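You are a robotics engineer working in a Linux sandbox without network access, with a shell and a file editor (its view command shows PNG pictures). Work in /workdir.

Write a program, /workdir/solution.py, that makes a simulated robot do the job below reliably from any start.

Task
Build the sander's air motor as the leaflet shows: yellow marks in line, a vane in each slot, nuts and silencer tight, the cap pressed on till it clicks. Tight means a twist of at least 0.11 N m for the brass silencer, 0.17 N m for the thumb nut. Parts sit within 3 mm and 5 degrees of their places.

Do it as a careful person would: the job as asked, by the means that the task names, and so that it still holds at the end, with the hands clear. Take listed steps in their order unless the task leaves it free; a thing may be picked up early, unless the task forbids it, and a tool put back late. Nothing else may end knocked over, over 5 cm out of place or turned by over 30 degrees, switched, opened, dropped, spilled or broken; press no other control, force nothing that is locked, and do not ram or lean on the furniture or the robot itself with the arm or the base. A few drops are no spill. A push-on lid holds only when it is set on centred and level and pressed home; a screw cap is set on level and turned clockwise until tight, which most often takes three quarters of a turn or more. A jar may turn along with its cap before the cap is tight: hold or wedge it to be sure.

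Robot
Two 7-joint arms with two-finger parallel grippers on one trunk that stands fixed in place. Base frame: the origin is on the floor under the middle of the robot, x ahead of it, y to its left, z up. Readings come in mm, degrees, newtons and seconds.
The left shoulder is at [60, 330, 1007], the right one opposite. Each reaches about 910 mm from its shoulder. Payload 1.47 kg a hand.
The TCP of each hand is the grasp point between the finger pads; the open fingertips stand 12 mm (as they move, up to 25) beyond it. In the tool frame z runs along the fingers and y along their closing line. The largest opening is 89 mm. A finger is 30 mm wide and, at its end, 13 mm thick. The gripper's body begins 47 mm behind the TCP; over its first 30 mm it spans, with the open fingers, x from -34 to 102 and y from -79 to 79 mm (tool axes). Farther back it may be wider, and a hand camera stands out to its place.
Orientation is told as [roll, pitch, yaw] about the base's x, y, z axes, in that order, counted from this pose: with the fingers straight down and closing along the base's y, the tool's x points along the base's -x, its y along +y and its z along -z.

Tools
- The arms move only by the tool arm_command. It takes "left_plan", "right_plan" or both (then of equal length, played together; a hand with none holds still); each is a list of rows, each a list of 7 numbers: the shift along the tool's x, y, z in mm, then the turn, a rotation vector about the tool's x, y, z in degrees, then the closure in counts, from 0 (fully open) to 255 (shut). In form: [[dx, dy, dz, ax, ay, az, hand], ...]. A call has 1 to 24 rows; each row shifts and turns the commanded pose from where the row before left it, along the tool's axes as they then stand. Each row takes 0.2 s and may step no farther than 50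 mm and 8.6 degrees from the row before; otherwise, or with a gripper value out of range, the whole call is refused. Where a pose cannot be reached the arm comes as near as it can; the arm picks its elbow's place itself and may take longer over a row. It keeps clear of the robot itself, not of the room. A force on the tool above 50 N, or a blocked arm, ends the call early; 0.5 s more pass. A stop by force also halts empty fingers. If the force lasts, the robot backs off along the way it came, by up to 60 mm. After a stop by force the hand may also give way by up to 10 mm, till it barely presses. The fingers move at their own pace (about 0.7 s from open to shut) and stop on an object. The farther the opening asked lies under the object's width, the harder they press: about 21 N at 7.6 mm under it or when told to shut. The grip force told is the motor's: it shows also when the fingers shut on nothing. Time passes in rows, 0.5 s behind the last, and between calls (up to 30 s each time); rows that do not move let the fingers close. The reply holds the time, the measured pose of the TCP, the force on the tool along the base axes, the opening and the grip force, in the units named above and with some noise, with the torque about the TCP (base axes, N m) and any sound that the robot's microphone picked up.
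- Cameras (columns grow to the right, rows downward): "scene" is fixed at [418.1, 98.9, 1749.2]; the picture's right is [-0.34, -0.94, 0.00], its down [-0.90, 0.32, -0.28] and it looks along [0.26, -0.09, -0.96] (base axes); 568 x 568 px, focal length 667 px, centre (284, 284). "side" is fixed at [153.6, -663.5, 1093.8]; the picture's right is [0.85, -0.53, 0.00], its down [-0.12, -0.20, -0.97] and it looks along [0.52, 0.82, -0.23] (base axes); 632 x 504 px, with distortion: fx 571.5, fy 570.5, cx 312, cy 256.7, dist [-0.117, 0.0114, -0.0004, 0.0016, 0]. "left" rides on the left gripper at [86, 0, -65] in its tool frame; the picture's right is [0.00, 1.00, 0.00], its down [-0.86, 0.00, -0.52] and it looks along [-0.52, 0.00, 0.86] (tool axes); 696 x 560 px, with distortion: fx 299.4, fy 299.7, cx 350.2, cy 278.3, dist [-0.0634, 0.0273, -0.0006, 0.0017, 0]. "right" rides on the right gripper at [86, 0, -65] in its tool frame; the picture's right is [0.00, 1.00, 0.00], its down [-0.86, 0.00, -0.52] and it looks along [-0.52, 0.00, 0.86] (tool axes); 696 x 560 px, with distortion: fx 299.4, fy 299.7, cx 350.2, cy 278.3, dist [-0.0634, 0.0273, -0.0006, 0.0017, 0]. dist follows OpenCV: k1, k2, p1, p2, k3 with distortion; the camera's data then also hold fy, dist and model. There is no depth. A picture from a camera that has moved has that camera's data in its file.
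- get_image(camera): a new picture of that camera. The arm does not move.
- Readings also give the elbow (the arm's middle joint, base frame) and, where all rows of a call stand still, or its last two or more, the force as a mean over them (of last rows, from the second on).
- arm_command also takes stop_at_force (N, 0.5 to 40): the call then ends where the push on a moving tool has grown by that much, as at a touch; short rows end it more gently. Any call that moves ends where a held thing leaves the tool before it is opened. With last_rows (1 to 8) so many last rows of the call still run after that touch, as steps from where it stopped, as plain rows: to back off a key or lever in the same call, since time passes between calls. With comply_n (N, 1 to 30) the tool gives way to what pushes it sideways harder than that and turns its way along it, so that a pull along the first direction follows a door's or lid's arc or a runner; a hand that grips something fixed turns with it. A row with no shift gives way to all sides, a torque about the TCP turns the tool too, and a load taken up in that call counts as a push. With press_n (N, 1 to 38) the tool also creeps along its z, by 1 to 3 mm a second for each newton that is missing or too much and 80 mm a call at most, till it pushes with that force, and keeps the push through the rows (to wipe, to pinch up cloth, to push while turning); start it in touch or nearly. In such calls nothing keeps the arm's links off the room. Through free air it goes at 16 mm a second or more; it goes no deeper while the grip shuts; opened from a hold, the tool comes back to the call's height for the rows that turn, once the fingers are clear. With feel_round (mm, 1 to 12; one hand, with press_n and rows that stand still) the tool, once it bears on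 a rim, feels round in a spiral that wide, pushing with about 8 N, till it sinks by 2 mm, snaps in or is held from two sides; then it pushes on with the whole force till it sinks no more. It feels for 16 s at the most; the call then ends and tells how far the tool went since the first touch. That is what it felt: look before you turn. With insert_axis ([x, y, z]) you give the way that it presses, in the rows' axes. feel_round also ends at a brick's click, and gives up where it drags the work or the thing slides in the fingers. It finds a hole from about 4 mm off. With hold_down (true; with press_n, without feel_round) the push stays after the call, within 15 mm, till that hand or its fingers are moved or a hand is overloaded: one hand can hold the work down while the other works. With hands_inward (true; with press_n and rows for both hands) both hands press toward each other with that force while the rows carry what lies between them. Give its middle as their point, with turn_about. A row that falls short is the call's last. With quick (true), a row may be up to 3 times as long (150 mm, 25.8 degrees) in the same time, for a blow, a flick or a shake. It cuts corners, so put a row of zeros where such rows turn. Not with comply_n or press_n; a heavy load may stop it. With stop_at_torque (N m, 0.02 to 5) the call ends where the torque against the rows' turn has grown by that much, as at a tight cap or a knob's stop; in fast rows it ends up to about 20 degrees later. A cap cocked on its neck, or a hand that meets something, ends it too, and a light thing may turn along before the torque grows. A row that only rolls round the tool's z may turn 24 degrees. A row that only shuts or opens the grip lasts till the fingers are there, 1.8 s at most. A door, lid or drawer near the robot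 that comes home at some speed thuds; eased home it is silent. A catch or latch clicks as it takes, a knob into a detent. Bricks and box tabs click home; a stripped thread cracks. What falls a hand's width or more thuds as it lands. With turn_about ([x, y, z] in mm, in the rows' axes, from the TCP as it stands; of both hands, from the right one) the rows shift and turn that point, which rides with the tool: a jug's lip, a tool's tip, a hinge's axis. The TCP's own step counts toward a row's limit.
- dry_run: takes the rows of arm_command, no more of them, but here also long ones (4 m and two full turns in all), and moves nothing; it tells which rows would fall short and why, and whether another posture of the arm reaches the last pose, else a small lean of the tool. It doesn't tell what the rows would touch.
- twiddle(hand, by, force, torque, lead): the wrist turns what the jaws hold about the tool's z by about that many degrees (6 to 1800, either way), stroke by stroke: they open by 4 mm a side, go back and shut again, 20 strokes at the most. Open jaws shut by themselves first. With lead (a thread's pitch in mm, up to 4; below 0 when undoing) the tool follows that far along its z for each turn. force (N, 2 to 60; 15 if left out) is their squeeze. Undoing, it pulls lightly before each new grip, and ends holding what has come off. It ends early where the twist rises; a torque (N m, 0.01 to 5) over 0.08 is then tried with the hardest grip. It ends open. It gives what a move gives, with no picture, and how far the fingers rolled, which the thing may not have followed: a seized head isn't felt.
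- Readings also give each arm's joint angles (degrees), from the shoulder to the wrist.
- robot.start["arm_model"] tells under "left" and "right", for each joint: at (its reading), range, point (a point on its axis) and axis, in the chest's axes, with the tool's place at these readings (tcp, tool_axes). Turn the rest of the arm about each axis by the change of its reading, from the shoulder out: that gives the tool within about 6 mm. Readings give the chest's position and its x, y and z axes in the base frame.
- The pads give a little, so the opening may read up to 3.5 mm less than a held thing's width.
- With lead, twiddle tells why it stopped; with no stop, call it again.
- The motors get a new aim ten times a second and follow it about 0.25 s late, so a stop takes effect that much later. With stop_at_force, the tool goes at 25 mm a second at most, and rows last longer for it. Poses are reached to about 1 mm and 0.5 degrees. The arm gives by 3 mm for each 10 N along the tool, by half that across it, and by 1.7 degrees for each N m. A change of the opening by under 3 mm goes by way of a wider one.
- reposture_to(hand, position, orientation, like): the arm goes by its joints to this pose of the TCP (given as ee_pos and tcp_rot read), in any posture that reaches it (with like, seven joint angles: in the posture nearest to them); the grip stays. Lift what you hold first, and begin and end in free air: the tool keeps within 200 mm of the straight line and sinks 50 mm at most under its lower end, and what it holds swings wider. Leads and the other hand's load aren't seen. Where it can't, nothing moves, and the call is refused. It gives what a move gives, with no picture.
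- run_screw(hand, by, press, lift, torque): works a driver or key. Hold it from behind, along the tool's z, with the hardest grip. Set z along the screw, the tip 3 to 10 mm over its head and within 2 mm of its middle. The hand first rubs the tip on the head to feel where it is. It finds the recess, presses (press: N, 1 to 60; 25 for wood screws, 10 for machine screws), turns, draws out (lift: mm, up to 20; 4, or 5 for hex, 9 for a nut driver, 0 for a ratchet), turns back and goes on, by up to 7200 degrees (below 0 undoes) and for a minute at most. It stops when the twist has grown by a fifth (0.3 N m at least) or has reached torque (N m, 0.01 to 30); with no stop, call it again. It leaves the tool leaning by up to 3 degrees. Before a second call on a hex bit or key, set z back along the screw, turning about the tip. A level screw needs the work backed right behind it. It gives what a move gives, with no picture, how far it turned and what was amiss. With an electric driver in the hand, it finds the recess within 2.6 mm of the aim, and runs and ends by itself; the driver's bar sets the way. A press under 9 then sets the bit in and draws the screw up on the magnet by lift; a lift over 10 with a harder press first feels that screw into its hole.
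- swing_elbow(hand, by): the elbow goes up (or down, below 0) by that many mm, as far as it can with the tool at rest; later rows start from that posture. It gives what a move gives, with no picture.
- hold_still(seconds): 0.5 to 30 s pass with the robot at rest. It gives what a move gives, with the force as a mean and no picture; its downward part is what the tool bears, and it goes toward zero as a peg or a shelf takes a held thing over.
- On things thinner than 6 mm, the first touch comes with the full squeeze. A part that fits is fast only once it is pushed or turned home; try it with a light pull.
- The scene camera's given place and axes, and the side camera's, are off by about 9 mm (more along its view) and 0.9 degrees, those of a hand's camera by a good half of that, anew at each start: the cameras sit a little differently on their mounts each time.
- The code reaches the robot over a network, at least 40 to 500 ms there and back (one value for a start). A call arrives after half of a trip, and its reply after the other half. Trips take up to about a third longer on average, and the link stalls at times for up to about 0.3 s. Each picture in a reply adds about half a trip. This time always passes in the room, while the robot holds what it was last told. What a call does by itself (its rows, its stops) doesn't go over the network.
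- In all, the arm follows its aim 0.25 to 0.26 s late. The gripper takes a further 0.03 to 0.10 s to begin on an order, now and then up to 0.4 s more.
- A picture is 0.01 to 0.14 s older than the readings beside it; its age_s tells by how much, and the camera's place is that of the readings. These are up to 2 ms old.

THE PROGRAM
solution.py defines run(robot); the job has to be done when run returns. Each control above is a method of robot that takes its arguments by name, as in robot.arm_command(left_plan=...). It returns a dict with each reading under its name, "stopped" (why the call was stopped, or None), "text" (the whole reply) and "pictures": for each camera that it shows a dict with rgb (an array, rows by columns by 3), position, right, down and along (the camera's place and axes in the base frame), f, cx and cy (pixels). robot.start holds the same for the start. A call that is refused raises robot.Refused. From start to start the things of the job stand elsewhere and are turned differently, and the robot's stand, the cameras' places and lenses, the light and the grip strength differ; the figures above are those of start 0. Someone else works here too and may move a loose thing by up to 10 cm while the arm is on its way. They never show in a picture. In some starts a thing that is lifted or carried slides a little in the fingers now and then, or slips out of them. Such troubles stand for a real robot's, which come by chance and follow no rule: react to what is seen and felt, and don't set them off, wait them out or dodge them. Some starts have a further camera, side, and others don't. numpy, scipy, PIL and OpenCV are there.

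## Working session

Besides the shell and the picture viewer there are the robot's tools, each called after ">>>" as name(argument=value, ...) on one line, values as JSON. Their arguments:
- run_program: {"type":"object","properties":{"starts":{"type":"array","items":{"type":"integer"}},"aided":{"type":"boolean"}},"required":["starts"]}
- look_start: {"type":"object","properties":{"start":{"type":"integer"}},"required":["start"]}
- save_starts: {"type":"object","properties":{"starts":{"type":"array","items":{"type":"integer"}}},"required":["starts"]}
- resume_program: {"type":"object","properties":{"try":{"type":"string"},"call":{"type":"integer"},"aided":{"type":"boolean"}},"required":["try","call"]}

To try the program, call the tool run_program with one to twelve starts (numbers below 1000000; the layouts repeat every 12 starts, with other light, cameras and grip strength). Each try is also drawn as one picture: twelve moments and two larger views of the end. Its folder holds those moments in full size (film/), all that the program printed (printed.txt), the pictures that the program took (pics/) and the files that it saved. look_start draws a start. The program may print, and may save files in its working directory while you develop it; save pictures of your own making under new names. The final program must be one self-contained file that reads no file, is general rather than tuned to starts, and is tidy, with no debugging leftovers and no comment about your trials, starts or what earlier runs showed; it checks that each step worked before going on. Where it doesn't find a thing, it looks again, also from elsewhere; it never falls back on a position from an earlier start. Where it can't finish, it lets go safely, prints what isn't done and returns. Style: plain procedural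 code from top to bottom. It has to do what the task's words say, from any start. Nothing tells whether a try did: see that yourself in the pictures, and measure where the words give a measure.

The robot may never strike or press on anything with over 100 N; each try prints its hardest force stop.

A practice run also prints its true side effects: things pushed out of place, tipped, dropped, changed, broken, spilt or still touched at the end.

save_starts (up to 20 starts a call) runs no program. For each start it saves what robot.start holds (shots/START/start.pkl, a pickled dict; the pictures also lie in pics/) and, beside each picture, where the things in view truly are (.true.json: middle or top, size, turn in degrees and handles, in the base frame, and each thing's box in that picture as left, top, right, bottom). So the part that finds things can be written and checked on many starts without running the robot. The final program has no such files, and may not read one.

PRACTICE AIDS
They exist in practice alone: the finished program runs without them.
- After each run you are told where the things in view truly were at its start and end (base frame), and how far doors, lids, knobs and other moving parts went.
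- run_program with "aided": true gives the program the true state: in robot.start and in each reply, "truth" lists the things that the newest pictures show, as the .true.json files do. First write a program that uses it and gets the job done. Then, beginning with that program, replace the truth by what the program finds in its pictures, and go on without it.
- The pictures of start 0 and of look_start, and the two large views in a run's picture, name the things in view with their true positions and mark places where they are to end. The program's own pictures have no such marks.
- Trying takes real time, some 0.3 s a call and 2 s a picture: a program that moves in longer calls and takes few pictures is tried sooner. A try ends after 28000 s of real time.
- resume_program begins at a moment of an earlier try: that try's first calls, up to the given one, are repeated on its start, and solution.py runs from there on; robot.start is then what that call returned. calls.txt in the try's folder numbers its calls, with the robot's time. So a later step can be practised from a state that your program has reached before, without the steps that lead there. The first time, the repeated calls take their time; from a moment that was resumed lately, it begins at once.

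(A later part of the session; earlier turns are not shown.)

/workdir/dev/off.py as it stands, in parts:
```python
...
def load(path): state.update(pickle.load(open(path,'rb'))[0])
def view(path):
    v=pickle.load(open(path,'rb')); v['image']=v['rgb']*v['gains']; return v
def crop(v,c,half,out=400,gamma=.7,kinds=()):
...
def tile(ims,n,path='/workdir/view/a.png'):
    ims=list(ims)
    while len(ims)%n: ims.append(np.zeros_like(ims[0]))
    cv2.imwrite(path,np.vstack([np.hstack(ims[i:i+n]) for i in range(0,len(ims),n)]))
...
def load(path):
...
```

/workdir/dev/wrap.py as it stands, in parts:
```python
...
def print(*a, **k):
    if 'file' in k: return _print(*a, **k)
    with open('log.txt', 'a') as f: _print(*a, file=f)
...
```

```bash
cd /workdir; grep -n "CHAOS" runs/035_start7/log.txt; awk '/CHAOS late/{f=1} f' runs/035_start7/log.txt | cut -c1-200 | head -70; echo ......; awk '/CHAOS late drop cap/{f=1} f' runs/035_start10/log.txt | cut -c1-200 | head -50
```

```text
64:  CHAOS late drop vane 5 [-0.  1.] [-1.  1. -0.]
  CHAOS late drop vane 5 [-0.  1.] [-1.  1. -0.]
  TRUE 96 vane 5 [ -5.5   2.9 -58.4] tool [-7.6 -6.  57.9] tilt 19 w 0.2
  TRUE 97 vane 5 [ -5.5   2.9 -58.4] tool [-7.6 -6.  57.9] tilt 19 w 0.2
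  rotor 0.95 for 229.0 [  0.58   0.53 -21.8 ] [   0.    -0.  -130.9]
  TRUE 98 vane 5 [ -5.5   2.9 -58.4] tool [-7.6 -6.  57.9] tilt 19 w 0.2
  slots 0.92 [301.  13.  85. 157. 229.] [0.   0.03 0.   0.   0.28]
  slots 0.93 [301.  13.  85. 157. 229.] [0.   0.03 0.   0.   0.83]
SAVED 5 call 108 sim 204.2 real 225
== vane 2
  vane 3 seen 1.00 off 1.5 [ 604.74 -159.82  747.85] [ 0.  -0.   2.3]
  grasp vane 3 right w 3.6 cost 7 lean 6 droop 0.57 roll 196 -> lean 6 droop 0.43 roll 196 tilt 0 at [ 500. -160.  740.]
  down [-0.23  0.78 -0.36] [ 0.4 -0.3  0.7] [1.8, 28.4, 17.3, 112.5, -16.6, 35.7, 27.5]
  set down [-0.16 -0.32 -0.86] [ 0.1 -0.2  0.8] [-1.6, 15.0, 22.4, 135.8, -17.6, 25.4, 29.4]
  TRUE 119 vane 3 [-1.5  0.8  1.3] tool [-1.2 -1.  -1.4] tilt 0 w 3.7
  vane 3 seen 1.00 off 1.1 [ 499.42 -160.92  739.85] [-0.   0.   6.8]
  grasp vane 3 right w 3.6 cost 5 lean 6 droop 0.42 roll 195 -> lean 6 droop 0.43 roll 196 tilt 0 at [ 500. -160.  740.]
  down [ 0.52  0.6  -0.26] [-0.1  0.  -0.3] [-1.9, 14.9, 22.6, 135.7, -16.2, 25.6, 27.0]
  set down [ 0.97 -0.63 -0.3 ] [0.5 0.  0. ] [-1.5, 15.1, 22.2, 135.2, -16.4, 25.8, 28.0]
  TRUE 131 vane 3 [-0.9  0.1  0.7] tool [-0.8 -0.2 -0.8] tilt 0 w 3.4
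  vane 3 seen 1.00 off 1.4 [ 501.32 -160.53  739.85] [-0.   0.   6.4]
  grasp vane 3 right w 3.6 cost 5 lean 6 droop 0.43 roll 196 -> lean 6 droop 0.43 roll 196 tilt 0 at [ 500. -160.  740.]
  down [-0.28 -0.57 -0.26] [ 0.2  0.2 -0.2] [-1.4, 14.9, 22.0, 135.5, -16.1, 25.6, 27.2]
  set down [ 0.69 -0.14 -0.1 ] [-0.5  0.1  0.8] [-0.9, 14.9, 21.8, 135.5, -16.0, 25.7, 27.9]
  TRUE 143 vane 3 [-1.2  0.7  0.3] tool [-1.1 -0.8 -0.4] tilt 0 w 3.7
  vane 3 seen 1.00 off 0.3 [ 500.24 -160.23  739.85] [-0.  -0.   6.5]
  grasp vane 3 right w 3.6 cost 5 lean 6 droop 0.43 roll 196 -> lean 6 droop 0.43 roll 196 tilt 0 at [ 500. -160.  740.]
  down [ 0.31 -0.57 -1.36] [ 1.2  0.5 -0.6] [-0.8, 15.1, 21.5, 135.4, -15.9, 25.6, 27.2]
  set down [ 0.11 -0.71 -0.18] [-0.4 -0.5 -1.1] [-0.6, 14.9, 21.2, 135.8, -15.5, 24.9, 27.4]
  TRUE 155 vane 3 [-1.2  0.6  0.3] tool [-1.1 -0.7 -0.4] tilt 1 w 3.6
  vane 3 seen 1.00 off 0.5 [ 500.   -160.53  739.85] [-0.  -0.   7.7]
  grasp vane 3 right w 3.6 cost 5 lean 6 droop 0.42 roll 195 -> lean 6 droop 0.43 roll 196 tilt 0 at [ 500. -160.  740.]
  down [-0.68 -0.43  0.54] [ 0.4  0.1 -0.1] [-0.3, 14.5, 21.1, 135.8, -16.1, 25.6, 26.6]
  set down [ 0.1   0.3  -0.12] [0.4 0.9 0.1] [-0.2, 14.4, 21.0, 136.0, -14.9, 25.2, 27.1]
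  TRUE 167 vane 3 [-1.5  0.3  0.4] tool [-1.4 -0.5 -0.6] tilt 0 w 3.4
  vane 3 seen 1.00 off 0.5 [ 499.48 -160.04  739.85] [-0. -0.  7.]
  grasp vane 3 right w 3.6 cost 5 lean 6 droop 0.42 roll 195 -> lean 6 droop 0.43 roll 196 tilt 0 at [ 500. -160.  740.]
  down [ 0.35 -0.75 -1.26] [-0.8  0.1 -0.1] [0.1, 14.8, 20.7, 135.7, -15.3, 25.5, 26.2]
  set down [-0.73  0.19  0.12] [-1.1  0.3  0.5] [0.6, 14.8, 20.4, 135.5, -15.4, 25.6, 27.4]
  TRUE 179 vane 3 [-1.   0.1  0.3] tool [-0.9 -0.2 -0.4] tilt 0 w 3.8
vane 2: the vane could not be set upright; trying again
  vane 3 seen 1.00 off 1.3 [ 498.96 -160.73  739.85] [-0.  -0.   7.2]
  grasp vane 3 right w 3.6 cost 5 lean 6 droop 0.42 roll 195 -> lean 6 droop 0.43 roll 196 tilt 0 at [ 500. -160.  740.]
  down [ 0.17  0.27 -0.96] [ 0.   0.4 -0.2] [0.6, 14.7, 20.3, 135.8, -15.0, 25.5, 26.2]
  set down [-0.21 -0.3  -0.54] [ 0.4  0.6 -0.1] [1.1, 14.9, 19.8, 135.6, -15.1, 25.4, 27.3]
  TRUE 191 vane 3 [-1.6  0.6  0.9] tool [-1.4 -0.8 -1.1] tilt 1 w 3.6
  vane 3 seen 1.00 off 1.7 [ 499.15 -161.5   739.85] [0.  0.  6.2]
  grasp vane 3 right w 3.6 cost 5 lean 6 droop 0.42 roll 196 -> lean 6 droop 0.43 roll 196 tilt 0 at [ 500. -160.  740.]
  down [ 0.21  0.55 -0.96] [ 0.1 -0.4 -0.2] [1.1, 14.5, 19.6, 136.2, -14.5, 24.7, 26.6]
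  set down [-0.03  0.5  -0.18] [-0.3  0.2  0.3] [1.7, 14.7, 19.3, 135.6, -14.8, 25.3, 27.2]
  TRUE 203 vane 3 [-1.6  0.2  0.4] tool [-1.6 -0.4 -0.6] tilt 0 w 3.6
  vane 3 seen 1.00 off 0.3 [ 500.29 -160.12  739.85] [-0.   0.   7.3]
  grasp vane 3 right w 3.6 cost 5 lean 6 droop 0.43 roll 195 -> lean 6 droop 0.43 roll 196 tilt 0 at [ 500. -160.  740.]
  down [-0.36  0.38 -0.16] [-0.4  0.3 -0.9] [1.6, 14.5, 19.3, 135.8, -14.5, 25.3, 25.7]
  set down [ 1.39 -1.04 -0.22] [-0.1 -0.3  0.7] [1.9, 14.6, 18.9, 135.6, -14.5, 25.3, 26.6]
  TRUE 215 vane 3 [-2.   0.4  0.5] tool [-1.9 -0.6 -0.7] tilt 0 w 3.6
  vane 3 seen 1.00 off 1.5 [ 501.15 -161.04  739.85] [-0.  -0.   7.3]
  grasp vane 3 right w 3.6 cost 5 lean 6 droop 0.43 roll 195 -> lean 6 droop 0.43 roll 196 tilt 0 at [ 500. -160.  740.]
  down [0.28 0.19 0.14] [-0.5  0.3 -0.2] [1.9, 14.6, 18.9, 135.5, -14.1, 25.5, 25.3]
  set down [ 0.85  0.12 -0.2 ] [0.2 0.  1.2] [2.4, 14.7, 18.6, 135.4, -14.2, 25.6, 26.6]
  TRUE 227 vane 3 [-1.5  0.4  0.7] tool [-1.4 -0.6 -0.8] tilt 0 w 3.6
  vane 3 seen 1.00 off 0.9 [ 500.88 -160.21  739.85] [-0.  -0.   7.6]
  grasp vane 3 right w 3.6 cost 5 lean 6 droop 0.43 roll 195 -> lean 6 droop 0.43 roll 196 tilt 0 at [ 500. -160.  740.]
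  down [ 0.14 -0.67  0.34] [-0.6  0.4  0.2] [2.2, 14.5, 18.6, 135.5, -13.7, 25.5, 24.7]
  set down [-0.01 -0.08 -0.48] [ 0.3 -0.3  0.1] [2.7, 14.5, 18.3, 135.6, -13.8, 25.6, 26.3]
  TRUE 239 vane 3 [-1.5  0.3  0.5] tool [-1.4 -0.4 -0.6] tilt 0 w 3.6
  vane 3 seen 1.00 off 1.4 [ 501.05 -160.98  739.85] [0.  0.  6.1]
  grasp vane 3 right w 3.6 cost 5 lean 6 droop 0.43 roll 196 -> lean 6 droop 0.43 roll 196 tilt 0 at [ 500. -160.  740.]
  down [ 0.21  0.91 -0.36] [0.2 0.4 0.7] [2.9, 14.7, 18.0, 135.4, -13.7, 25.6, 26.2]
  set down [0.03 0.2  0.22] [-1.4 -0.4  0.5] [3.1, 14.5, 17.9, 135.6, -13.7, 25.4, 26.2]
  TRUE 251 vane 3 [-1.8  0.5  0.3] tool [-1.7 -0.7 -0.5] tilt 0 w 3.5
......
  CHAOS late drop cap [10. -9.] [-4.  3. -9.]
  TRUE 336 cap [  2.8 -13.5 -38.7] tool [-17.1   9.2  36.2] tilt 18 w 0.1
  TRUE 337 cap [  2.8 -13.5 -38.7] tool [-17.1   9.2  36.2] tilt 18 w 0.1
  cap seated 0.00 [-1.87 -1.23  0.  ] [0. 0. 0.]
  cap seated 0.16 [ 2.17 -3.85  0.  ] [0. 0. 0.]
  cap seated 0.27 [-5.19 -1.59  0.  ] [ 0.  0. -0.]
  cap seated 0.18 [-3.53 -4.54  0.  ] [0. 0. 0.]
cap: the cap does not sit at its place; trying again
  survey rotor block [776.1 239.1 739.8] [ 0.   0.  -2.7]
  survey vane block [ 557.63 -187.66  739.8 ] [  0.    0.  -13.7]
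    cap (0, 0, 0) 0.75 score -8 iou 0.61 share 0.30 of 180 tilt 11 low 835.9
    cap (0, 0, 0) 0.75 score -14 iou 0.69 share 0.24 of 180 tilt 6 low 835.4
    cap (0, 0, 0) 1 score -23 iou 0.54 share 0.17 of 180 tilt 0 low 819.9
    cap (0, 0, 0) 1 score -22 iou 0.53 share 0.17 of 180 tilt 0 low 819.9
    cap (0, 0, 0) 1 score -999 iou 0.00 share 0.07 of 180 tilt 0 low 739.8
    cap (0, 0, 0) 1 score -999 iou 0.00 share 0.06 of 180 tilt 0 low 739.8
    cap (0, 90, 0) 0.75 score -14 iou 0.71 share 0.27 of 202 tilt 88 low 819.0
    cap (0, 90, 0) 0.75 score -19 iou 0.69 share 0.22 of 202 tilt 92 low 820.2
    cap (0, 90, 0) 1 score -23 iou 0.70 share 0.24 of 203 tilt 90 low 819.9
    cap (0, 90, 0) 1 score -20 iou 0.69 share 0.25 of 202 tilt 90 low 819.9
    cap (0, 90, 0) 1 score -999 iou 0.00 share 0.10 of 180 tilt 90 low 739.8
    cap (0, 90, 0) 1 score -999 iou 0.00 share 0.14 of 201 tilt 90 low 739.8
    cap (0, 180, 0) 0.75 score -16 iou 0.60 share 0.26 of 249 tilt 169 low 834.6
    cap (0, 180, 0) 0.75 score -14 iou 0.60 share 0.27 of 250 tilt 169 low 834.6
    cap (0, 180, 0) 1 score -35 iou 0.62 share 0.17 of 248 tilt 180 low 819.9
    cap (0, 180, 0) 1 score -40 iou 0.61 share 0.14 of 249 tilt 180 low 819.9
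    cap (0, 180, 0) 1 score -0 iou 0.00 share 0.12 of 249 tilt 180 low 739.8
    cap (0, 180, 0) 1 score -0 iou 0.00 share 0.12 of 249 tilt 180 low 739.8
  swing elbow [60.6, 56.4, -58.1, 74.9, 52.3, 62.7, 85.4]
  -> [37.4, 41.9, -17.5, 77.9, 14.8, 50.3, 102.3] [-1.08  0.42 -0.25]
    cap (0, 0, 0) 0.75 score 3 iou 0.64 share 0.43 of 180 tilt 3 low 832.0
    cap (0, 0, 0) 0.75 score 6 iou 0.63 share 0.47 of 180 tilt 3 low 832.1
    cap (0, 0, 0) 1 score -15 iou 0.62 share 0.27 of 180 tilt 0 low 824.9
    cap (0, 0, 0) 1 score -15 iou 0.62 share 0.27 of 180 tilt 0 low 824.9
    cap (0, 0, 0) 1 score -999 iou 0.01 share 0.05 of 180 tilt 0 low 739.8
    cap (0, 0, 0) 1 score -999 iou 0.01 share 0.04 of 180 tilt 0 low 739.8
    cap (0, 90, 0) 0.75 score -15 iou 0.50 share 0.21 of 203 tilt 89 low 818.3
    cap (0, 90, 0) 0.75 score -13 iou 0.51 share 0.24 of 202 tilt 90 low 818.1
    cap (0, 90, 0) 1 score -17 iou 0.39 share 0.17 of 188 tilt 90 low 824.9
    cap (0, 90, 0) 1 score -18 iou 0.39 share 0.16 of 188 tilt 90 low 824.9
    cap (0, 90, 0) 1 score -999 iou 0.01 share 0.12 of 180 tilt 90 low 739.8
    cap (0, 90, 0) 1 score -999 iou 0.01 share 0.11 of 202 tilt 90 low 739.8
    cap (0, 180, 0) 0.75 score -0 iou 0.59 share 0.40 of 250 tilt 173 low 830.8
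    cap (0, 180, 0) 0.75 score 2 iou 0.59 share 0.42 of 247 tilt 173 low 830.6
    cap (0, 180, 0) 1 score -15 iou 0.66 share 0.31 of 250 tilt 180 low 824.9
    cap (0, 180, 0) 1 score -15 iou 0.66 share 0.31 of 248 tilt 180 low 824.9
    cap (0, 180, 0) 1 score -1 iou 0.01 share 0.12 of 249 tilt 180 low 739.8
    cap (0, 180, 0) 1 score -1000 iou 0.01 share 0.11 of 248 tilt 180 low 739.8
  examined cap tilt 3 middle [684.76  45.97 839.89] [684.42  46.22 832.9 ] [  -3.2    3.6 -157.2]
  cap seen 0.30 off 0.9 [684.27  47.13 832.94] [  -3.2    3.6 -157.2]
```

```bash
cd /workdir; cat src/b_spot.py src/c_fit.py
```

```text
# ---------------------------------------------------------------- pictures

def camera_pose(picture):
    result = np.eye(4)
    result[:3] = np.transpose([picture[key] for key in ("right", "down", "along", "position")])
    result[:3, :3] = Rotation.from_matrix(result[:3, :3]).as_matrix()
    return result


def pixels(view, points):
    """Where points of the base frame lie in a view."""
    local = (points - view["eye"][:3, 3]) @ view["eye"][:3, :3]
    depth = np.maximum(local[..., 2], 1.0)
    x, y = np.clip(local[..., 0] / depth, -2, 2), np.clip(local[..., 1] / depth, -2, 2)
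    k1, k2, p1, p2, k3 = view.get("dist", np.zeros(5))
    r = x * x + y * y
    scale = 1 + r * (k1 + r * (k2 + r * k3))
    u = x * scale + 2 * p1 * x * y + p2 * (r + 2 * x * x)
    v = y * scale + 2 * p2 * x * y + p1 * (r + 2 * y * y)
    return np.stack([view["f"] * u + view["cx"], view.get("fy", view["f"]) * v + view["cy"]], -1)


def colours(view, places, method=cv2.INTER_LINEAR):
    """A view's colours at a two-dimensional array of pixel places."""
    return cv2.remap(view["image"], places.astype(np.float32), None, method)


def from_above(view, xs, ys, z):
    """The level plane at height z as a view shows it; rows run along x, columns along y."""
    x, y = np.meshgrid(xs, ys, indexing="ij")
    return colours(view, pixels(view, np.stack([x, y, np.full_like(x, z)], -1)))


def white_balance(view):
    """Channel gains that give the bench mat, which fills most of a view, its true green."""
    found = from_above(view, np.arange(500, 850, 5.0), np.arange(-350, 350, 5.0), BENCH_Z).reshape(-1, 3)
    found = found[found.sum(1) > 120]
    return (np.array([102, 120, 106.5]) / np.median(found, 0)).astype(np.float32)


def ramp(value, zero, one):
    return np.clip((value - zero) / (one - zero), 0, 1)


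def materials(image):
    """How much each pixel looks like each material, from 0 to 1."""
    level = np.log(np.maximum(image, 0) + 6)
    red, blue = level[..., 0] - level[..., 1], level[..., 2] - level[..., 1]
    light = level.mean(-1) - np.log(115.0)
    seen = ramp(light, -2.4, -1.8)
    grey = ramp(np.hypot(red, blue + 0.01), 0.14, 0.07)
    return {
        "mat": ramp(np.hypot(red + 0.16, blue + 0.11), 0.14, 0.07) * ramp(light, -1.2, -0.8),
        "grey": grey * ramp(light, -0.9, -0.5),
        "steel": ramp(np.hypot(red, blue), 0.13, 0.07) * ramp(light, -1.7, -1.3),
        "white": grey * ramp(light, -0.2, 0.1),
        "dark": ramp(light, -0.15, -0.5) * ramp(np.hypot(red, blue), 0.5, 0.3) * ramp(light, -2.9, -2.7),
        "red": ramp(red, 0.5, 0.75) * ramp(blue, -0.45, -0.3) * seen,
        "reddish": ramp(red, 0.02, 0.2) * ramp(red + 0.8 * blue, -0.02, 0.1) * seen,
        "brown": (ramp(red, 0.05, 0.2) * ramp(blue + 0.2 * red, 0, -0.08) * ramp(blue + 1.2 * red, -0.25, -0.12)
                  * ramp(light, -1.5, -1.1)),
        "brass": ramp(blue, -0.25, -0.45) * ramp(red, 0.7, 0.5) * ramp(red, -0.05, 0.05) * seen,
        "blue": ramp(blue, 0.2, 0.4) * seen,
    }


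# ---------------------------------------------------------------- finding things by colour

def circle(radius, centre=(0, 0), count=24):
    angle = np.arange(count) * 2 * np.pi / count
    return np.stack([np.cos(angle), np.sin(angle)], 1) * radius + centre


def disc(radius, centre=(0, 0)):
    return np.vstack([circle(radius, centre, 12), circle(radius / 2, centre, 6)])


def box(half_x, half_y, centre=(0, 0), count=10):
    s = np.linspace(-1, 1, count)
    one = np.ones(count)
    sides = [(s, one), (s, -one), (one, s), (-one, s)]
    return np.vstack([np.stack(side, 1) for side in sides]) * (half_x, half_y) + centre


def flange(grow=0.0):
    """Points and outward normals round the outline of the cylinder and the end plate."""
    slope = np.degrees(np.arcsin((29.35 - 9.85) / 45))
    points, normals = [], []
    for angle, share in [(7, 0), (19, 0), (45, 1), (75, 1)] + [(slope, s) for s in np.arange(0.08, 1, 0.14)]:
        normal = np.array([np.cos(np.radians(angle)), np.sin(np.radians(angle))])
        point = normal * (29.35 - 19.5 * share + grow) + (0, 45 * share)
        for mirror in ((1, 1), (-1, 1), (1, -1), (-1, -1)):
            points.append(point * mirror)
            normals.append(normal * mirror)
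    return np.array(points), np.array(normals)


def pattern(kind):
    """A thing seen from above: its height, its period in yaw and its patches of material."""
    if kind == "bearing":
        return 10, 0, [("reddish", circle(11)), ("mat", circle(22)), ("not red", disc(4))]
    if kind == "cap":
        return 13, 0, [("red", disc(19)), ("mat", circle(29))]
    if kind == "nut":
        return 15, 0, [("brass", disc(9)[:12]), ("mat", circle(19))]
    if kind == "cylinder":
        return 32, 360, [("blue", flange(-3)[0]), ("not blue", flange(7)[0]),
                         ("marked", disc(2, (-25.5, 0)))]
    if kind == "plate":
        return 10, 180, [("grey", flange(-3)[0]), ("mat", flange(6)[0])]
    if kind == "housing":
        return HOUSING_HEIGHT, 360, [("dark", box(29, 81, (0, -26))), ("not dark", box(42, 96, (0, -26))),
                                     ("marked", disc(2, (-32, 0)))]
    if kind == "vane block":
        return 20, 180, [("white", box(19, 95, count=20)), ("mat", box(31, 107, count=20))]
    return 32, 360, [("grey", box(27, 55)), ("not white", box(40, 68)), ("brass", disc(7, (0, -34)))]


def spot(view, kind, near=None, within=600.0, count=1):
    """The best matches for a thing in a view, as (score, pose), the best one first."""
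    height, period, patches = pattern(kind)
    step, rim = 1.5, 90
    low, high = np.array([440.0, -480.0]), np.array([1000.0, 480.0])
    if near is not None:
        low, high = near[:2, 3] - within, near[:2, 3] + within
    xs, ys = (np.arange(a - rim * step, b + rim * step, step) for a, b in zip(low, high))
    maps = materials(from_above(view, xs, ys, state["bench"] + height))
    maps["marked"] = 0.3 + 0.7 * maps["brass"]
    layers = [1 - maps[name[4:]] if name.startswith("not ") else maps[name] for name, _ in patches]
    layers = [cv2.GaussianBlur(layer, (0, 0), 0.7).ravel() for layer in layers]

    def best_of(rows, columns, yaws):
        scores = np.ones((len(rows), len(yaws)))
        for index, yaw in enumerate(yaws):
            live = np.arange(len(rows))
            for layer, (_, points) in zip(layers, patches):
                cells = np.rint(points @ upright((0, 0, 0), yaw)[:2, :2].T / step).astype(int)
                places = (rows * len(ys) + columns)[live, None] + cells @ (len(ys), 1)
                scores[live, index] *= layer[places].mean(1)
                live = live[scores[live, index] > 0.25]
        return scores.max(1), yaws[scores.argmax(1)]

    stride = 3 if period else 1
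    rows, columns = (a.ravel() for a in np.mgrid[rim:len(xs) - rim:stride, rim:len(ys) - rim:stride])
    promise = cv2.blur(layers[0].reshape(len(xs), -1), (25, 25))[rows, columns] + 1e-6
    keep = promise >= min(0.05, promise.max())
    rows, columns = rows[keep], columns[keep]
    scores, yaws = best_of(rows, columns, np.arange(0, max(period, 1), 7.5))
    scores[scores <= 0.25] = 0
    found = []
    for _ in range(count):
        at = scores.argmax()
        near_rows, near_columns = (a.ravel() for a in np.mgrid[-4:5, -4:5])
        near_rows = np.clip(near_rows + rows[at], rim, len(xs) - rim - 1)
        near_columns = np.clip(near_columns + columns[at], rim, len(ys) - rim - 1)
        fine, fine_yaws = best_of(near_rows, near_columns, yaws[at] + np.arange(-9, 10, 1.5) * (period > 0))
        top = fine >= 0.97 * fine.max()
        place = (xs[near_rows[top]].mean(), ys[near_columns[top]].mean(), state["bench"])
        found.append((fine.max() * (scores[at] > 0), upright(place, wrap(fine_yaws[top].mean(), period or 1))))
        scores[np.hypot(rows - rows[at], columns - columns[at]) * step < 24] = 0
    return sorted(found, key=lambda match: -match[0])


def spot_leaflet(view):
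    """The middle of the leaflet's foot, which is the longest straight edge with mat before it and paper behind."""
    x, y = np.meshgrid(np.arange(-150, 150, 1.5), np.arange(-600, 600, 4.0), indexing="ij")
    points, options = np.stack([x, y, 0 * x], -1), []
    for yaw in np.arange(-15, 15.1, 0.5):
        frame = upright((900, 0, state["bench"]), yaw)
        image = colours(view, pixels(view, carry(frame, points)))
        edge = cv2.blur((image[2:] - image[:-2]).mean(-1) * materials(image[:-2])["mat"], (105, 1))
        row, column = np.unravel_index(edge.argmax(), edge.shape)
        options.append((edge.max(), frame @ pose(points[row + 1, column])))
    return max(options, key=lambda option: option[0])[1]

# ---------------------------------------------------------------- measuring things by their edges

# An edge sample is a row of twelve numbers: its place, its direction, the way out of the
# thing, and the colour weights that are higher inside than outside (zeros: any contrast).
DARK, BRIGHT, ANY = (-0.33, -0.33, -0.33), (0.33, 0.33, 0.33), (0, 0, 0)
RED, NOT_RED, BRASS = (1, -0.7, -0.3), (-1, 0.7, 0.3), (0.9, 0.1, -1)
BLUE, NOT_GREEN = (-0.4, -0.6, 1), (1.2, -1.4, 0.5)


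def samples(places, along, out, colour):
    return np.hstack([np.broadcast_to(part, np.shape(places)) for part in (places, along, out, colour)])


def rim(points, normals, z, colour, eye=None, low=None):
    """A level edge. With an eye, the side facing it is left out or, with low, drawn at that height."""
    edges = samples(np.c_[points, np.full(len(points), z)], np.c_[normals[:, ::-1] * (-1, 1), 0 * points[:, 0]],
                    np.c_[normals, 0 * points[:, 0]], colour)
    if eye is None:
        return edges
    facing = ((eye[:2] - points) * normals).sum(1) > 0
    if low is None:
        return edges[~facing]
    edges[facing, 2] = low
    return edges


def ring(radius, z, colour, centre=(0, 0), count=32, eye=None, low=None):
    return rim(circle(radius, centre, count), circle(1, count=count), z, colour, eye, low)


def oblong(half, z, colour, centre=(0, 0), corner=0.0, counts=(4, 4), eye=None, low=None):
    points, normals = [], []
    for axis in (0, 1):
        for sign in (1, -1):
            normal = sign * np.eye(2)[axis]
            for s in np.linspace(-1, 1, counts[axis]):
                points.append(normal * half + abs(normal[::-1]) * s * (half[1 - axis] - corner) + centre)
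                normals.append(normal)
    return rim(np.array(points), np.array(normals), z, colour, eye, low)


def flanks(bottom, top, colour, eye, count=7):
    """The two outlines of a cone between two (radius, height) pairs."""
    slope = (top[0] - bottom[0]) / (top[1] - bottom[1])
    cosine = (bottom[0] + slope * (eye[2] - bottom[1])) / np.linalg.norm(eye[:2])
    edges = [np.zeros((0, 12))]
    for sign in (1, -1) if abs(cosine) < 0.55 else ():
        angle = np.arctan2(eye[1], eye[0]) + sign * np.arccos(cosine)
        out = np.array([np.cos(angle), np.sin(angle), 0])
        a, b = (out * radius + (0, 0, z) for radius, z in (bottom, top))
        edges.append(samples(np.linspace(a, b, count), (b - a) / np.linalg.norm(b - a), out, colour))
    return np.vstack(edges)


def moved(frame, edges):
    turn = frame[:3, :3].T
    return np.hstack([carry(frame, edges[:, :3]), edges[:, 3:6] @ turn, edges[:, 6:9] @ turn, edges[:, 9:]])


def sight_at(edges, eye, z):
    """Where the lines of sight to edge samples cross the height z."""
    share = (z - edges[:, 2:3]) / (eye[2] - edges[:, 2:3])
    return edges[:, :2] + (eye[:2] - edges[:, :2]) * share


def prism(points, low, high, taper=1.0):
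    return np.vstack([np.c_[points, np.full(len(points), low)], np.c_[points * taper, np.full(len(points), high)]])


# Each part as convex pieces.
SOLIDS = {
    "bearing": [prism(circle(16), 0, 10)],
    "rotor": [prism(circle(4.6), 0.5, 11), prism(circle(6), 11, 67), prism(circle(19.9), 22, 53.3)],
    "cylinder": [prism(flange()[0], 0, 32)],
    "vane": [prism(box(5.9, 1.7, count=2), 0, 31.2)],
    "plate": [prism(flange()[0], 0, 10), prism(circle(19.5), 10, 15)],
    "nut": [prism(circle(7.9), 0.3, 7), prism(circle(12.2), 7.5, 17.5)],
    "cap": [np.vstack([prism(circle(22.4), 0.5, 12), prism(circle(20.5), 0.5, 14)])],
    "silencer": [prism(circle(5), 0, 7), prism(circle(11.4), 7.3, 17.7), prism(circle(9.8), 18, 41.5, 0.65)],
}
EDGE_COLOUR = {"bearing": NOT_GREEN, "rotor": NOT_GREEN, "cylinder": BLUE, "vane": RED, "plate": NOT_GREEN,
               "nut": BRASS, "cap": RED, "silencer": BRASS}

# The holes that tell a part's foot from its top: radius and height.
FOOT_HOLES = {"nut": (3.9, 0), "cap": (19.4, 0.2), "plate": (7.8, 0)}
TOP_HOLES = {"nut": (3.65, 18), "plate": (16.7, 14)}


def silhouette(kind, eye):
    """The edges of a part that show from an eye on any side of it, both in the part's frame."""
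    axes = Rotation.align_vectors([np.vstack(SOLIDS[kind]).mean(0) - eye], [(0, 0, 1)])[0].as_matrix()

    def flat(points):
        local = (points - eye) @ axes
        return (200 * local[:, :2] / local[:, 2:]).astype(np.float32)

    hulls = [piece[cv2.convexHull(flat(piece), returnPoints=False)[:, 0]] for piece in SOLIDS[kind]]
    parts = []
    for hull in hulls:
        sides = np.roll(hull, -1, 0) - hull
        lengths = np.linalg.norm(sides, axis=1)
        ends = np.cumsum(lengths)
        marks = np.arange(0.7, ends[-1], max(1.6, ends[-1] / 60))
        side = np.searchsorted(ends, marks)
        along = sides[side] / lengths[side, None]
        places = hull[side] + along * (marks - ends[side] + lengths[side])[:, None]
        out = np.cross(along, places - eye)
        out *= (np.sign((out * (places - hull.mean(0))).sum(1)) / np.linalg.norm(out, axis=1))[:, None]
        shown = [all(cv2.pointPolygonTest(flat(other), point.tolist(), True) < -0.5 for other in hulls if other is not hull)
                 for point in flat(places)]
        parts.append(samples(places, along, out, EDGE_COLOUR[kind])[shown])
    holes = FOOT_HOLES if axes[2, 2] > 0 else TOP_HOLES
    if kind in holes and abs(axes[2, 2]) > 0.35:
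        parts.append(ring(*holes[kind], DARK, count=40, eye=eye))
    face = 0 if axes[2, 2] > 0 else 1
    if kind == "bearing" and abs(axes[2, 2]) > 0.35:
        parts += [ring(13.05, 0.1 + 9.8 * face, RED, count=60), ring(9.05, 0.1 + 9.8 * face, NOT_RED, count=40)]
    if kind == "cylinder":
        parts.append(ring(24.1, 32 * face, DARK, (2.7, 0)))
    return np.vstack(parts)


def outline(kind, eye):
    """The edges of a thing that show from an eye, both in the thing's frame."""
    if kind.startswith("fallen "):
        parts = [silhouette(kind.split()[1], eye)]
    elif kind == "housing":
        base = [oblong((49.35, 107.2), -28.0, BRIGHT, (0, -26), 8, (20, 10), eye, -29.9)]
        base += [ring(2.0, -23.9, DARK, (x, y - 26), 8) for x in (-40.9, 40.9) for y in (-99, 99)]
        base = np.vstack(base)
        base = base[(abs(sight_at(base, eye, 0) - (0, -26)) > (35.5, 87.5)).any(1)]
        parts = [base, oblong((33.8, 85.8), -0.7, DARK, (0, -26), 12, (24, 12), eye),
                 ring(6.2, -0.5, DARK, (0, PORT_Y), 12),
                 oblong((2.2, 4.2), 0, BRASS, (-32, 0), 1, (4, 2), eye)]
    elif kind == "bearing":
        parts = [ring(13.05, 9.9, RED, count=40), ring(9.05, 9.9, NOT_RED)]
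    elif kind in ("rotor", "slots"):
        slot = oblong((6.3, 2.3), 53.3, DARK, (13.65, 0), 1.3, (2, 5))[2:]
        slots = np.vstack([moved(upright((0, 0, 0), 72 * k), slot) for k in range(5)])
        shaft = [np.linalg.norm(sight_at(slots, eye, z), axis=1) for z in (57, 62, 68)]
        parts = [slots[np.min(shaft, 0) > 7]]
        if kind == "rotor":
            parts += [ring(19.95, 53.2, ANY, eye=eye, low=22.3), flanks((19.95, 26), (19.95, 50), ANY, eye)]
        else:
            parts.append(ring(19.95, 53.2, BRIGHT, count=40)[np.arange(40) % 8 > 0])
    elif kind == "cylinder":
        parts = [rim(*flange(), 31.8, BLUE, eye, 1.0), ring(24.1, 31.9, DARK, (2.7, 0)),
                 oblong((2.9, 4.05), 32.1, BRASS, (-25.3, 0), 1, (3, 3), eye)]
        parts += [ring(4.2, 31.9, DARK, (0, y), 12) for y in STUD_Y]
    elif kind == "plate":
        parts = [rim(*flange(), 10.0, ANY, eye, 0.8), ring(16.7, 14.0, DARK, count=24, eye=eye)]
        parts += [ring(3.2, 10.0, DARK, (0, y), 12) for y in STUD_Y]
    elif kind == "nut":
        parts = [ring(12.0, 17.5, BRASS, eye=eye, low=7.0), ring(3.65, 18.0, DARK, count=12),
                 flanks((12.2, 8), (12.2, 16), BRASS, eye, 5)]
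    elif kind == "cap":
        parts = [ring(22.3, 12.8, RED, count=48, eye=eye, low=1.2), flanks((22.4, 2), (22.4, 11), RED, eye, 4)]
    elif kind == "silencer":
        foot = ring(11.1, 7.5, BRASS, count=24)
        parts = [ring(6.5, 40.6, BRASS, count=20, eye=eye), flanks((8.7, 27), (6.7, 39), BRASS, eye),
                 foot[((eye - foot[:, :3]) * foot[:, 6:9]).sum(1) > 0], flanks((11.3, 9), (11.3, 16), BRASS, eye, 4)]
    else:
        corners = np.array([(5.8, 1.6), (-5.8, 1.6), (-5.8, -1.6), (5.8, -1.6)])
        across = np.array([eye[1], -eye[0]]) / np.linalg.norm(eye[:2])
        parts = [oblong((5.8, 1.6), 31.2, RED, (0, 0), 0.7, (2, 6), eye)]
        for sign in (1, -1):
            corner = corners[(corners @ across * sign).argmax()]
            parts.append(samples(np.linspace([*corner, 14], [*corner, 29], 8), (0, 0, 1), [*across * sign, 0], RED))
    return np.vstack(parts)


def fingertip(opening):
    """How far the fingertips stand beyond the TCP."""
    return np.interp(opening, (0, 8, 19, 33, 47, 61, 75, 89), (24.5, 24.7, 25.3, 24.8, 23.4, 21.0, 17.0, 12.4))


def in_sight(view, points):
    """Which points lie in a view's picture, neither behind that hand nor where the view is blind."""
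    places = pixels(view, points)
    shown = ((places > 5) & (places < np.array(view["image"].shape[1::-1]) - 6)).all(1)
    if "tool" in view:
        to_tool = inverse(view["tool"])
        eye, local = carry(to_tool, view["eye"][:3, 3]), carry(to_tool, points)
        x, y, z = np.moveaxis(eye + (local - eye) * np.linspace(0.3, 1, 30)[:, None, None], -1, 0)
        fingers = (abs(x) < 16) & (abs(abs(y) - view["opening"] / 2 - 9) < 10) & (z < fingertip(view["opening"]) + 1)
        shown &= ~(fingers | (abs(x) < 36) & (z < -45)).any(0)
    if "blind" in view:
        (xs, ys, z), blind = view["blind"]
        x, y = sight_at(points, view["eye"][:3, 3], z).T
        shown &= blind[np.searchsorted(xs[:-1], x), np.searchsorted(ys[:-1], y)] == 0
    return shown


def seen_edges(view, kind, frame):
    """A thing's visible edges in its own frame, with their places and outward normals in the picture."""
    edges = outline(kind, carry(inverse(frame), view["eye"][:3, 3]))
    edges = edges[in_sight(view, carry(frame, edges[:, :3]))]
    at = moved(frame, edges)
    places = pixels(view, at[:, :3])
    normals = (pixels(view, at[:, :3] + 0.05 * at[:, 3:6]) - places)[:, ::-1] * (1, -1)
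    normals *= np.sign((normals * (pixels(view, at[:, :3] + 0.05 * at[:, 6:9]) - places)).sum(1))[:, None]
    return edges, places, normals / (np.linalg.norm(normals, axis=1)[:, None] + 1e-12)


def contrast(inside, outside, weights):
    """The step in colour across edge samples, as a share of the brightness there."""
    step = inside - outside
    size = np.where(weights.any(-1), (step * weights).sum(-1), 0.45 * np.linalg.norm(step, axis=-1))
    return size / (np.maximum(inside, outside).mean(-1) + 40)


def search(view, kind, frame, guesses):
    """Of several poses near a frame, the one whose edges show best."""
    edges, _, normals = seen_edges(view, kind, frame)
    if len(edges) < 8:
        return frame
    soft = dict(view, image=cv2.GaussianBlur(view["image"], (0, 0), 1.0))
    guesses = np.array(guesses)
    places = pixels(view, edges[:, :3] @ guesses[:, :3, :3].transpose(0, 2, 1) + guesses[:, None, :3, 3])
    steps = contrast(colours(soft, places - 1.8 * normals), colours(soft, places + 1.8 * normals), edges[:, 9:])
    return guesses[np.tanh(steps / 0.15).sum(1).argmax()]


def match_edges(view, kind, frame, reach):
    """For each visible edge sample, the best edge within reach pixels across it."""
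    edges, places, normals = seen_edges(view, kind, frame)
    if not len(edges):
        return edges[:, :3], places, normals, np.zeros(0, bool)
    offsets = np.arange(-reach - 1, reach + 1.01, 0.25)
    line = places[:, None] + offsets[:, None] * normals[:, None]
    sideways = (normals[:, ::-1] * (1, -1))[:, None]
    profile = sum(colours(view, line + s * sideways, cv2.INTER_CUBIC) for s in (-1, 0, 1)) / 3
    level = profile.mean((1, 2))[:, None] + 40
    steps = profile[:, :-6] - profile[:, 6:]
    weights = edges[:, None, 9:]
    steps = np.where(weights.any(-1), (steps * weights).sum(-1), 0.45 * np.linalg.norm(steps, axis=-1)) / level
    offsets = offsets[3:-3]
    best = np.clip((steps * np.exp(-0.5 * (offsets / reach) ** 2)).argmax(1), 1, len(offsets) - 2)
    every = np.arange(len(best))
    for _ in range(4):
        best = np.clip(best + np.argmax([steps[every, best + k] for k in (-1, 0, 1)], 0) - 1, 1, len(offsets) - 2)
    before, peak, after = (steps[every, best + k] for k in (-1, 0, 1))
    shift = offsets[best] + 0.25 * np.clip((before - after) / (2 * (before - 2 * peak + after) - 1e-9), -1, 1)
    return edges[:, :3], places + normals * shift[:, None], normals, (peak >= np.maximum(before, after)) & (peak > 0.02)


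def misfit(view, frame, matches):
    points, places, normals, good = matches
    return ((pixels(view, carry(frame, points)) - places) * normals).sum(1)[good]


def robust_step(errors_at, values, spread, scale):
    """One outlier-proof Gauss-Newton step; the values are held toward zero by their spread."""
    errors = errors_at(values)
    slopes = np.transpose([(errors_at(values + 1e-3 * unit) - errors) * 1e3 for unit in np.eye(len(values))])
    pull = 1 / np.asarray(spread, float) ** 2
    step = np.zeros(len(values))
    for _ in range(8):
        weighted = slopes.T / (1 + ((errors + slopes @ step) / scale) ** 2)
        step = -np.linalg.solve(weighted @ slopes + np.diag(pull), weighted @ errors + pull * values)
    return values + step


def fit(views, kind, frame, spread, about=None, reaches=(5, 3, 2, 1.5)):
    """Refines a thing's pose on its edges. Spread tells how far it may shift along and turn about
    the axes of `about`. Gives the pose and, for each edge sample, whether it was found there."""
    about = frame if about is None else about
    rest = inverse(about) @ frame
    values = np.zeros(6)

    def placed(v):
        return about @ pose(v[:3], v[3:]) @ rest

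    def errors(v):
        return np.concatenate([misfit(view, placed(v), found) for view, found in zip(views, matches)])

    for reach in reaches:
        matches = [match_edges(view, kind, placed(values), reach) for view in views]
        found = np.concatenate([match[3] for match in matches])
        if found.sum() < 8:
            return frame, np.zeros(1, bool)
        values = robust_step(errors, values, spread, max(0.4, reach / 4))
    found[np.flatnonzero(found)] = abs(errors(values)) < (0.8 if len(views) == 1 else 1.2)
    return placed(values), found


def shifts(frame, reach, step, yaws=(0,)):
    """Poses round a frame in the level plane."""
    spun = [frame @ upright((0, 0, 0), yaw) for yaw in yaws]
    grid = np.arange(-reach, reach + step / 2, step)
    guesses = np.repeat(np.array(spun)[None], len(grid) ** 2, 0)
    guesses[..., :2, 3] += np.array([(x, y) for x in grid for y in grid])[:, None]
    return guesses.reshape(-1, 4, 4)
```

```bash
cd /workdir; cat dev/wrap.py dev/full.py dev/off.py dev/t9.py
```

```text
# ---- dev wrapper
import pickle, os, time as _time
np.set_printoptions(precision=2, suppress=True, linewidth=200)
_print = print
def print(*a, **k):
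    if 'file' in k: return _print(*a, **k)
    with open('log.txt', 'a') as f: _print(*a, file=f)
_command, _look, _log = command, look, dict(n=0, t0=_time.time())
def command(name, **a):
    r = _command(name, **a); _log['n'] += 1
    if r.get('truth') is not None: _log['truth'] = r['truth']
    if 'time' in r:
        h = a.get('hand') or ('left' if 'left_plan' in a else 'right' if 'right_plan' in a else _log.get('h', 'left')); _log['h'] = h
        o = {k: v for k, v in a.items() if not k.endswith('plan')}
        extra = [k + ':' + str(v) for k, v in r.items() if not k.startswith(('left', 'right', 'chest')) and k not in ('text', 'time', 'pictures', 'truth', 'stopped')]
        with open('trace.txt', 'a') as f:
            print(_log['n'], r['time'], name[:7], h[0], len(a.get(h + '_plan', [])), o or '', r[h + '_ee_pos'], r[h + '_tcp_rot'], 'F', r[h + '_contact_force'], 'T', r[h + '_wrist_torque'], 'w', r[h + '_grip_width'], r[h + '_gripper_force'], 'J', [round(j) for j in r[h + '_joint angles']], (r['stopped'] or '')[:70], *[e for e in extra if not e.startswith('stopped in')], file=f)
    return r
def look(camera):
    v = _look(camera)
    pickle.dump({k: x for k, x in v.items() if k != 'image'} | dict(gains=state['gains'][camera], truth=_log.get('truth'), held=state['held'].get(camera), things=dict(state['things']), bench=state['bench'], housing=dict(state['housing'])), open(f"v{_log['n']:04d}.pkl", 'wb'))
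    if camera in state['held'] and _log.get('truth'):
        name, held = state['held'][camera]['name'], state['held'][camera]['pose']; k = kind_of(name)
        mid = carry(v['tool'] @ held, (0, 0, dict(bearing=5, rotor=34, cylinder=16, vane=15.7, plate=7.5, nut=9, cap=7, silencer=21)[k]))
        near = [t for t in _log['truth'] if t['name'].endswith(k)]
        if near:
            t = min(near, key=lambda t: np.linalg.norm(t['centre'] - mid))
            print('  TRUE', _log['n'], name, (t['centre'] - mid).round(1), 'tool', ((t['centre'] - mid) @ v['tool'][:3, :3]).round(1), 'tilt', t['tilt'], 'w', opening(camera))
    return v
def save(tag):
    pickle.dump(({k: v for k, v in state.items() if k != 'robot'}, _log['n']), open(f'state_{tag}.pkl', 'wb'))
    print('SAVED', tag, 'call', _log['n'], 'sim', state['reading']['time'], 'real', round(_time.time() - _log['t0']))
def restore(robot, path):
    s, n = pickle.load(open(path, 'rb')); state.update(s); state['robot'] = robot; _log['n'] = n
    if 'time' in robot.start: state['reading'] = robot.start
def show(tag, T):
    print(tag, T[:3, 3].round(2), turn_of(T).round(1))
def start_up(robot, path):
    restore(robot, path); state.setdefault('taken', set()); state.setdefault('held', {})
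def told(r):
    print('   |', ' | '.join(l for l in r['text'].split('\n') if not l.startswith(('left_', 'right_', 'chest', 'time')))[:260])
import traceback
_begin, _persist, _run, _follow = begin, persist, run, follow
ALL = list(STEPS)
def begin(robot):
    global STEPS
    _begin(robot) if not RESUME else restore(robot, RESUME)
    STEPS = [s for k, s in enumerate(ALL) if (k >= state.get('next', 0)) and (k in ONLY if ONLY else True)]
    _log['rng'] = np.random.default_rng(int(abs(state['reading']['left_ee_pos'][0]) * 10)); _log['chaos'] = dict(CHAOS)
    if 'by' in CHAOS:
        x = robot.start['truth'] if 'truth' in robot.start else []
        x = [t for t in x if t['name'] == 'ball bearing'][0]['centre'][:2]
        n = int(np.argmin([np.hypot(x[0] - a, x[1] - b) for a, b in [(556,184),(539,158),(536,222),(612,144),(613,201),(529,196),(529,166),(708,193),(565,102),(573,177),(609,208),(585,155)]]))
        _log['chaos'] = {k: 1 for k in CHAOS['by'].get(n, '').split()}; _log['rng'] = np.random.default_rng(n + 100 * CHAOS.get('seed', 0))
def persist(title, step, *a):
    print('==', title)
    try:
        _persist(title, step, *a)
    except Trouble as e:
        _print('FAILED', title, repr(e)); print(traceback.format_exc()); look('scene'); raise
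    k = [s[0] for s in ALL].index(title) + 1 if title in [s[0] for s in ALL] else 99
    state['next'] = k; save(str(k))
    if k == len(ALL): _print('ALL DONE')
    if title in ('settling the vanes', 'vane 5'): print('  RADII', radii(look(min(HANDS, key=lambda h: gap(state['aim'][h], state['things']['housing'])))))
def follow(hand, poses, **o):
    held = state['held'].get(hand)
    if held and not o and len(poses) > 8 and _log['chaos'].get(kind_of(held['name']), 0) > 0 and held['name'] not in state['strayed']:
        rng = _log['rng']; _log['chaos'][kind_of(held['name'])] -= 1
        k = rng.integers(3, max(4, len(poses) // 2)); _follow(hand, poses[:k])
        at = state['aim'][hand]; ahead = np.radians(bearing_of(hand, at))
        lean = pose(turn=rng.choice([-1, 1]) * rng.uniform(35, 60) * np.array([np.cos(ahead), np.sin(ahead), 0]))
        tipped = raised(at, 25); tipped[:3, :3] = lean[:3, :3] @ at[:3, :3]
        _follow(hand, line(hand, at, tipped, 20)); print('  CHAOS drop', held['name'], at[:3, 3].round())
        set_fingers(hand, held['width'] + 25); ask_opening(hand, 0); _follow(hand, line(hand, state['aim'][hand], at, 20))
        return 'the held thing left the tool'
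    if held and not o and len(poses) > 8 and _log['chaos'].get(kind_of(held['name']) + '!', 0) > 0 and gap(poses[-1], state['things']['housing']) < 110:
        rng = _log['rng']; _log['chaos'][kind_of(held['name']) + '!'] -= 1
        _follow(hand, poses[:-1]); at = state['aim'][hand]
        size = rng.choice([0.1, 1, 1]); off = size * rng.normal(0, 9, 2); turn = size * rng.normal(0, 9, 3)
        tipped = pose((*off, 6)) @ at; tipped[:3, :3] = pose(turn=turn)[:3, :3] @ at[:3, :3]
        _follow(hand, line(hand, at, tipped, 20)); print('  CHAOS late drop', held['name'], off.round(), turn.round())
        set_fingers(hand, held['width'] + 25); _follow(hand, line(hand, state['aim'][hand], raised(at, 22), 20)); set_fingers(hand, 0)
        return 'the held thing left the tool'
    return _follow(hand, poses, **o)
def run(robot):
    try:
        _run(robot)
        if CHAOS.get('pull') and state.get('next') == 99:
            hand = reach_round((0, 0, CAP_Z + 1), 5, 44.8, 90)
            set_fingers(hand, 0); z0 = tool(hand)[2, 3]; aim = state['aim'][hand]
            for k in range(1, 9):
                follow(hand, [raised(aim, 0.6 * k)] * 3)
                print('  PULL', k, round(tool(hand)[2, 3] - z0, 1), force(hand), state['reading'].get('heard'))
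                if force(hand)[2] < -6: break
            follow(hand, [aim] * 2); set_fingers(hand, 54); lift(hand, 30); park(hand)
    except Exception as e:
        print(traceback.format_exc()); _print('CRASH', repr(e))
def radii(v):
    H=state['housing'][v['hand']]
    rot,share=measure(v,'slots',H@upright((0,0,ROTOR_Z),156),1.5)
    out=[]
    yaw=yaw_of(inverse(H)@rot); yaw=156+wrap(yaw-156,72)
    for k in range(5):
        a=yaw-72*k
        rs=np.arange(4,29,.1); F=upright(np.r_[rot[:2,3],H[2,3]+31.3],yaw_of(H)+a)
        pts=np.array([[carry(F,(r,y,0)) for r in rs] for y in (-.6,0,.6)])
        c=colours(v,pixels(v,pts),cv2.INTER_CUBIC).mean(0); s=c[:,0]-c[:,2]
        top=np.percentile(s,80)
        if top<35: continue
        on=np.flatnonzero(s>.62*top)
        out.append(f"{a%360:.0f}:{rs[on[-1]]-5.7:.1f}")
    return ' '.join(out)
import glob,pickle,sys,time
exec(''.join(open(f).read() for f in sorted(glob.glob('/workdir/src/[a-y]_*.py'))))
np.set_printoptions(precision=2, suppress=True, linewidth=200)
def load(path): state.update(pickle.load(open(path,'rb'))[0])
def view(path):
    v=pickle.load(open(path,'rb')); v['image']=v['rgb']*v['gains']; return v
def crop(v,c,half,out=400,gamma=.7,kinds=()):
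    u,w=pixels(v,np.array(c,float)); h=half*v['f']/np.linalg.norm(np.array(c)-v['eye'][:3,3]); s=out/(2*h)
    M=np.array([[-s,0,out/2+s*u],[0,-s,out/2+s*w]])
    im=cv2.warpAffine(v['rgb'],M,(out,out),flags=cv2.INTER_CUBIC)[...,::-1]; im=(255*(im/255.)**gamma).astype('u1').copy()
    for kind,T in kinds:
        m=match_edges(v,kind,T,1.5); P=pixels(v,carry(T,m[0]))
        for p,q,ok in zip(P,m[1],m[3]):
            cv2.circle(im,tuple((M@[*p,1]*16).astype(int)),16,(0,255,0) if ok and np.linalg.norm(p-q)<.8 else (255,0,255),-1,cv2.LINE_AA,4)
    return im
def pads(v): return carry(v['tool'],(0,0,25))
def tile(ims,n,path='/workdir/view/a.png'):
    ims=list(ims)
    while len(ims)%n: ims.append(np.zeros_like(ims[0]))
    cv2.imwrite(path,np.vstack([np.hstack(ims[i:i+n]) for i in range(0,len(ims),n)]))
_load=load
def load(path):
    import os
    _load(path)
    if 'leaflet' not in pickle.load(open(path,'rb'))[0]:
        d=os.path.dirname(path)
        if not os.path.exists(d+'/leaflet.npy'):
            np.save(d+'/leaflet.npy',spot_leaflet([v for v in map(view,sorted(glob.glob(d+'/v*.pkl'))[:14]) if 'tool' not in v][-1]))
        state['leaflet']=np.load(d+'/leaflet.npy')
exec(open('/workdir/dev/off.py').read())
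import io,contextlib as c
def mo(d,ns,kind,near):
    load(d+'/state_99.pkl'); vs=[view(f'{d}/v{n:04d}.pkl') for n in ns]; state['things']=dict(vs[0]['things'])
    with c.redirect_stdout(io.StringIO()) as o: f=make_out(vs,kind,np.array(near,float))
    print(d[-10:],ns,None if f is None else (middle_of(kind,f),tilt_of(f),turn_of(f)), [(t['centre'],t['tilt']) for t in vs[0]['truth'] if t['name'].endswith(kind)], sorted(o.getvalue().split('\n'),key=lambda l:-float(l.split('score')[1].split()[0]) if l else 1e9)[0])
    return f,vs
if __name__=='__main__':
    for ns in ((109,111,113),(116,118,120)): mo('runs/034_start0',ns,'rotor',(525,285,740))
    d='runs/034_start7'; ns=[int(p[-8:-4]) for p in sorted(glob.glob(d+'/v*.pkl')) if 'tool' in (v:=pickle.load(open(p,'rb'))) and gap(v['tool'],pose((680,60,0)))<20 and 'vane block' in v['things'] and 'plate' not in v['things'] and not v['held']][-6:]
    f,vs=mo(d,ns[-3:],'plate',(680,60,740))
    tile([crop(v,(682,59,829),75,300,kinds=[('fallen plate',f)] if f is not None else []) for v in vs],3)
```

```bash
cd /workdir; export OMP_NUM_THREADS=1; cp -r src src_v10; cat > dev/t10.py <<'E'
exec(open('/workdir/dev/t9.py').read().split("if __name__")[0])
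d='runs/035_start7'; load(d+'/state_5.pkl')
ns=[int(p[-8:-4]) for p in sorted(glob.glob(d+'/v*.pkl')) if 95<int(p[-8:-4])<110]; print(ns)
vs=[view(f'{d}/v{n:04d}.pkl') for n in ns]
ims=[crop(v,(675,55,812),45,300) for v in vs[2:]]
d='runs/035_start10'
ns=[int(p[-8:-4]) for p in sorted(glob.glob(d+'/v*.pkl')) if 336<int(p[-8:-4])<380]; print(ns)
vs=[view(f'{d}/v{n:04d}.pkl') for n in ns]
ims+=[crop(v,(684,46,835),60,300) for v in vs[1:4]]
tile(ims,4)
E
python3 dev/t10.py
```

```text
[96, 97, 98, 101, 104, 106, 108]
[337, 340, 343, 345, 347, 349, 351, 353, 355, 358, 360, 362, 364, 366, 368, 370, 372, 374, 376, 378]
```

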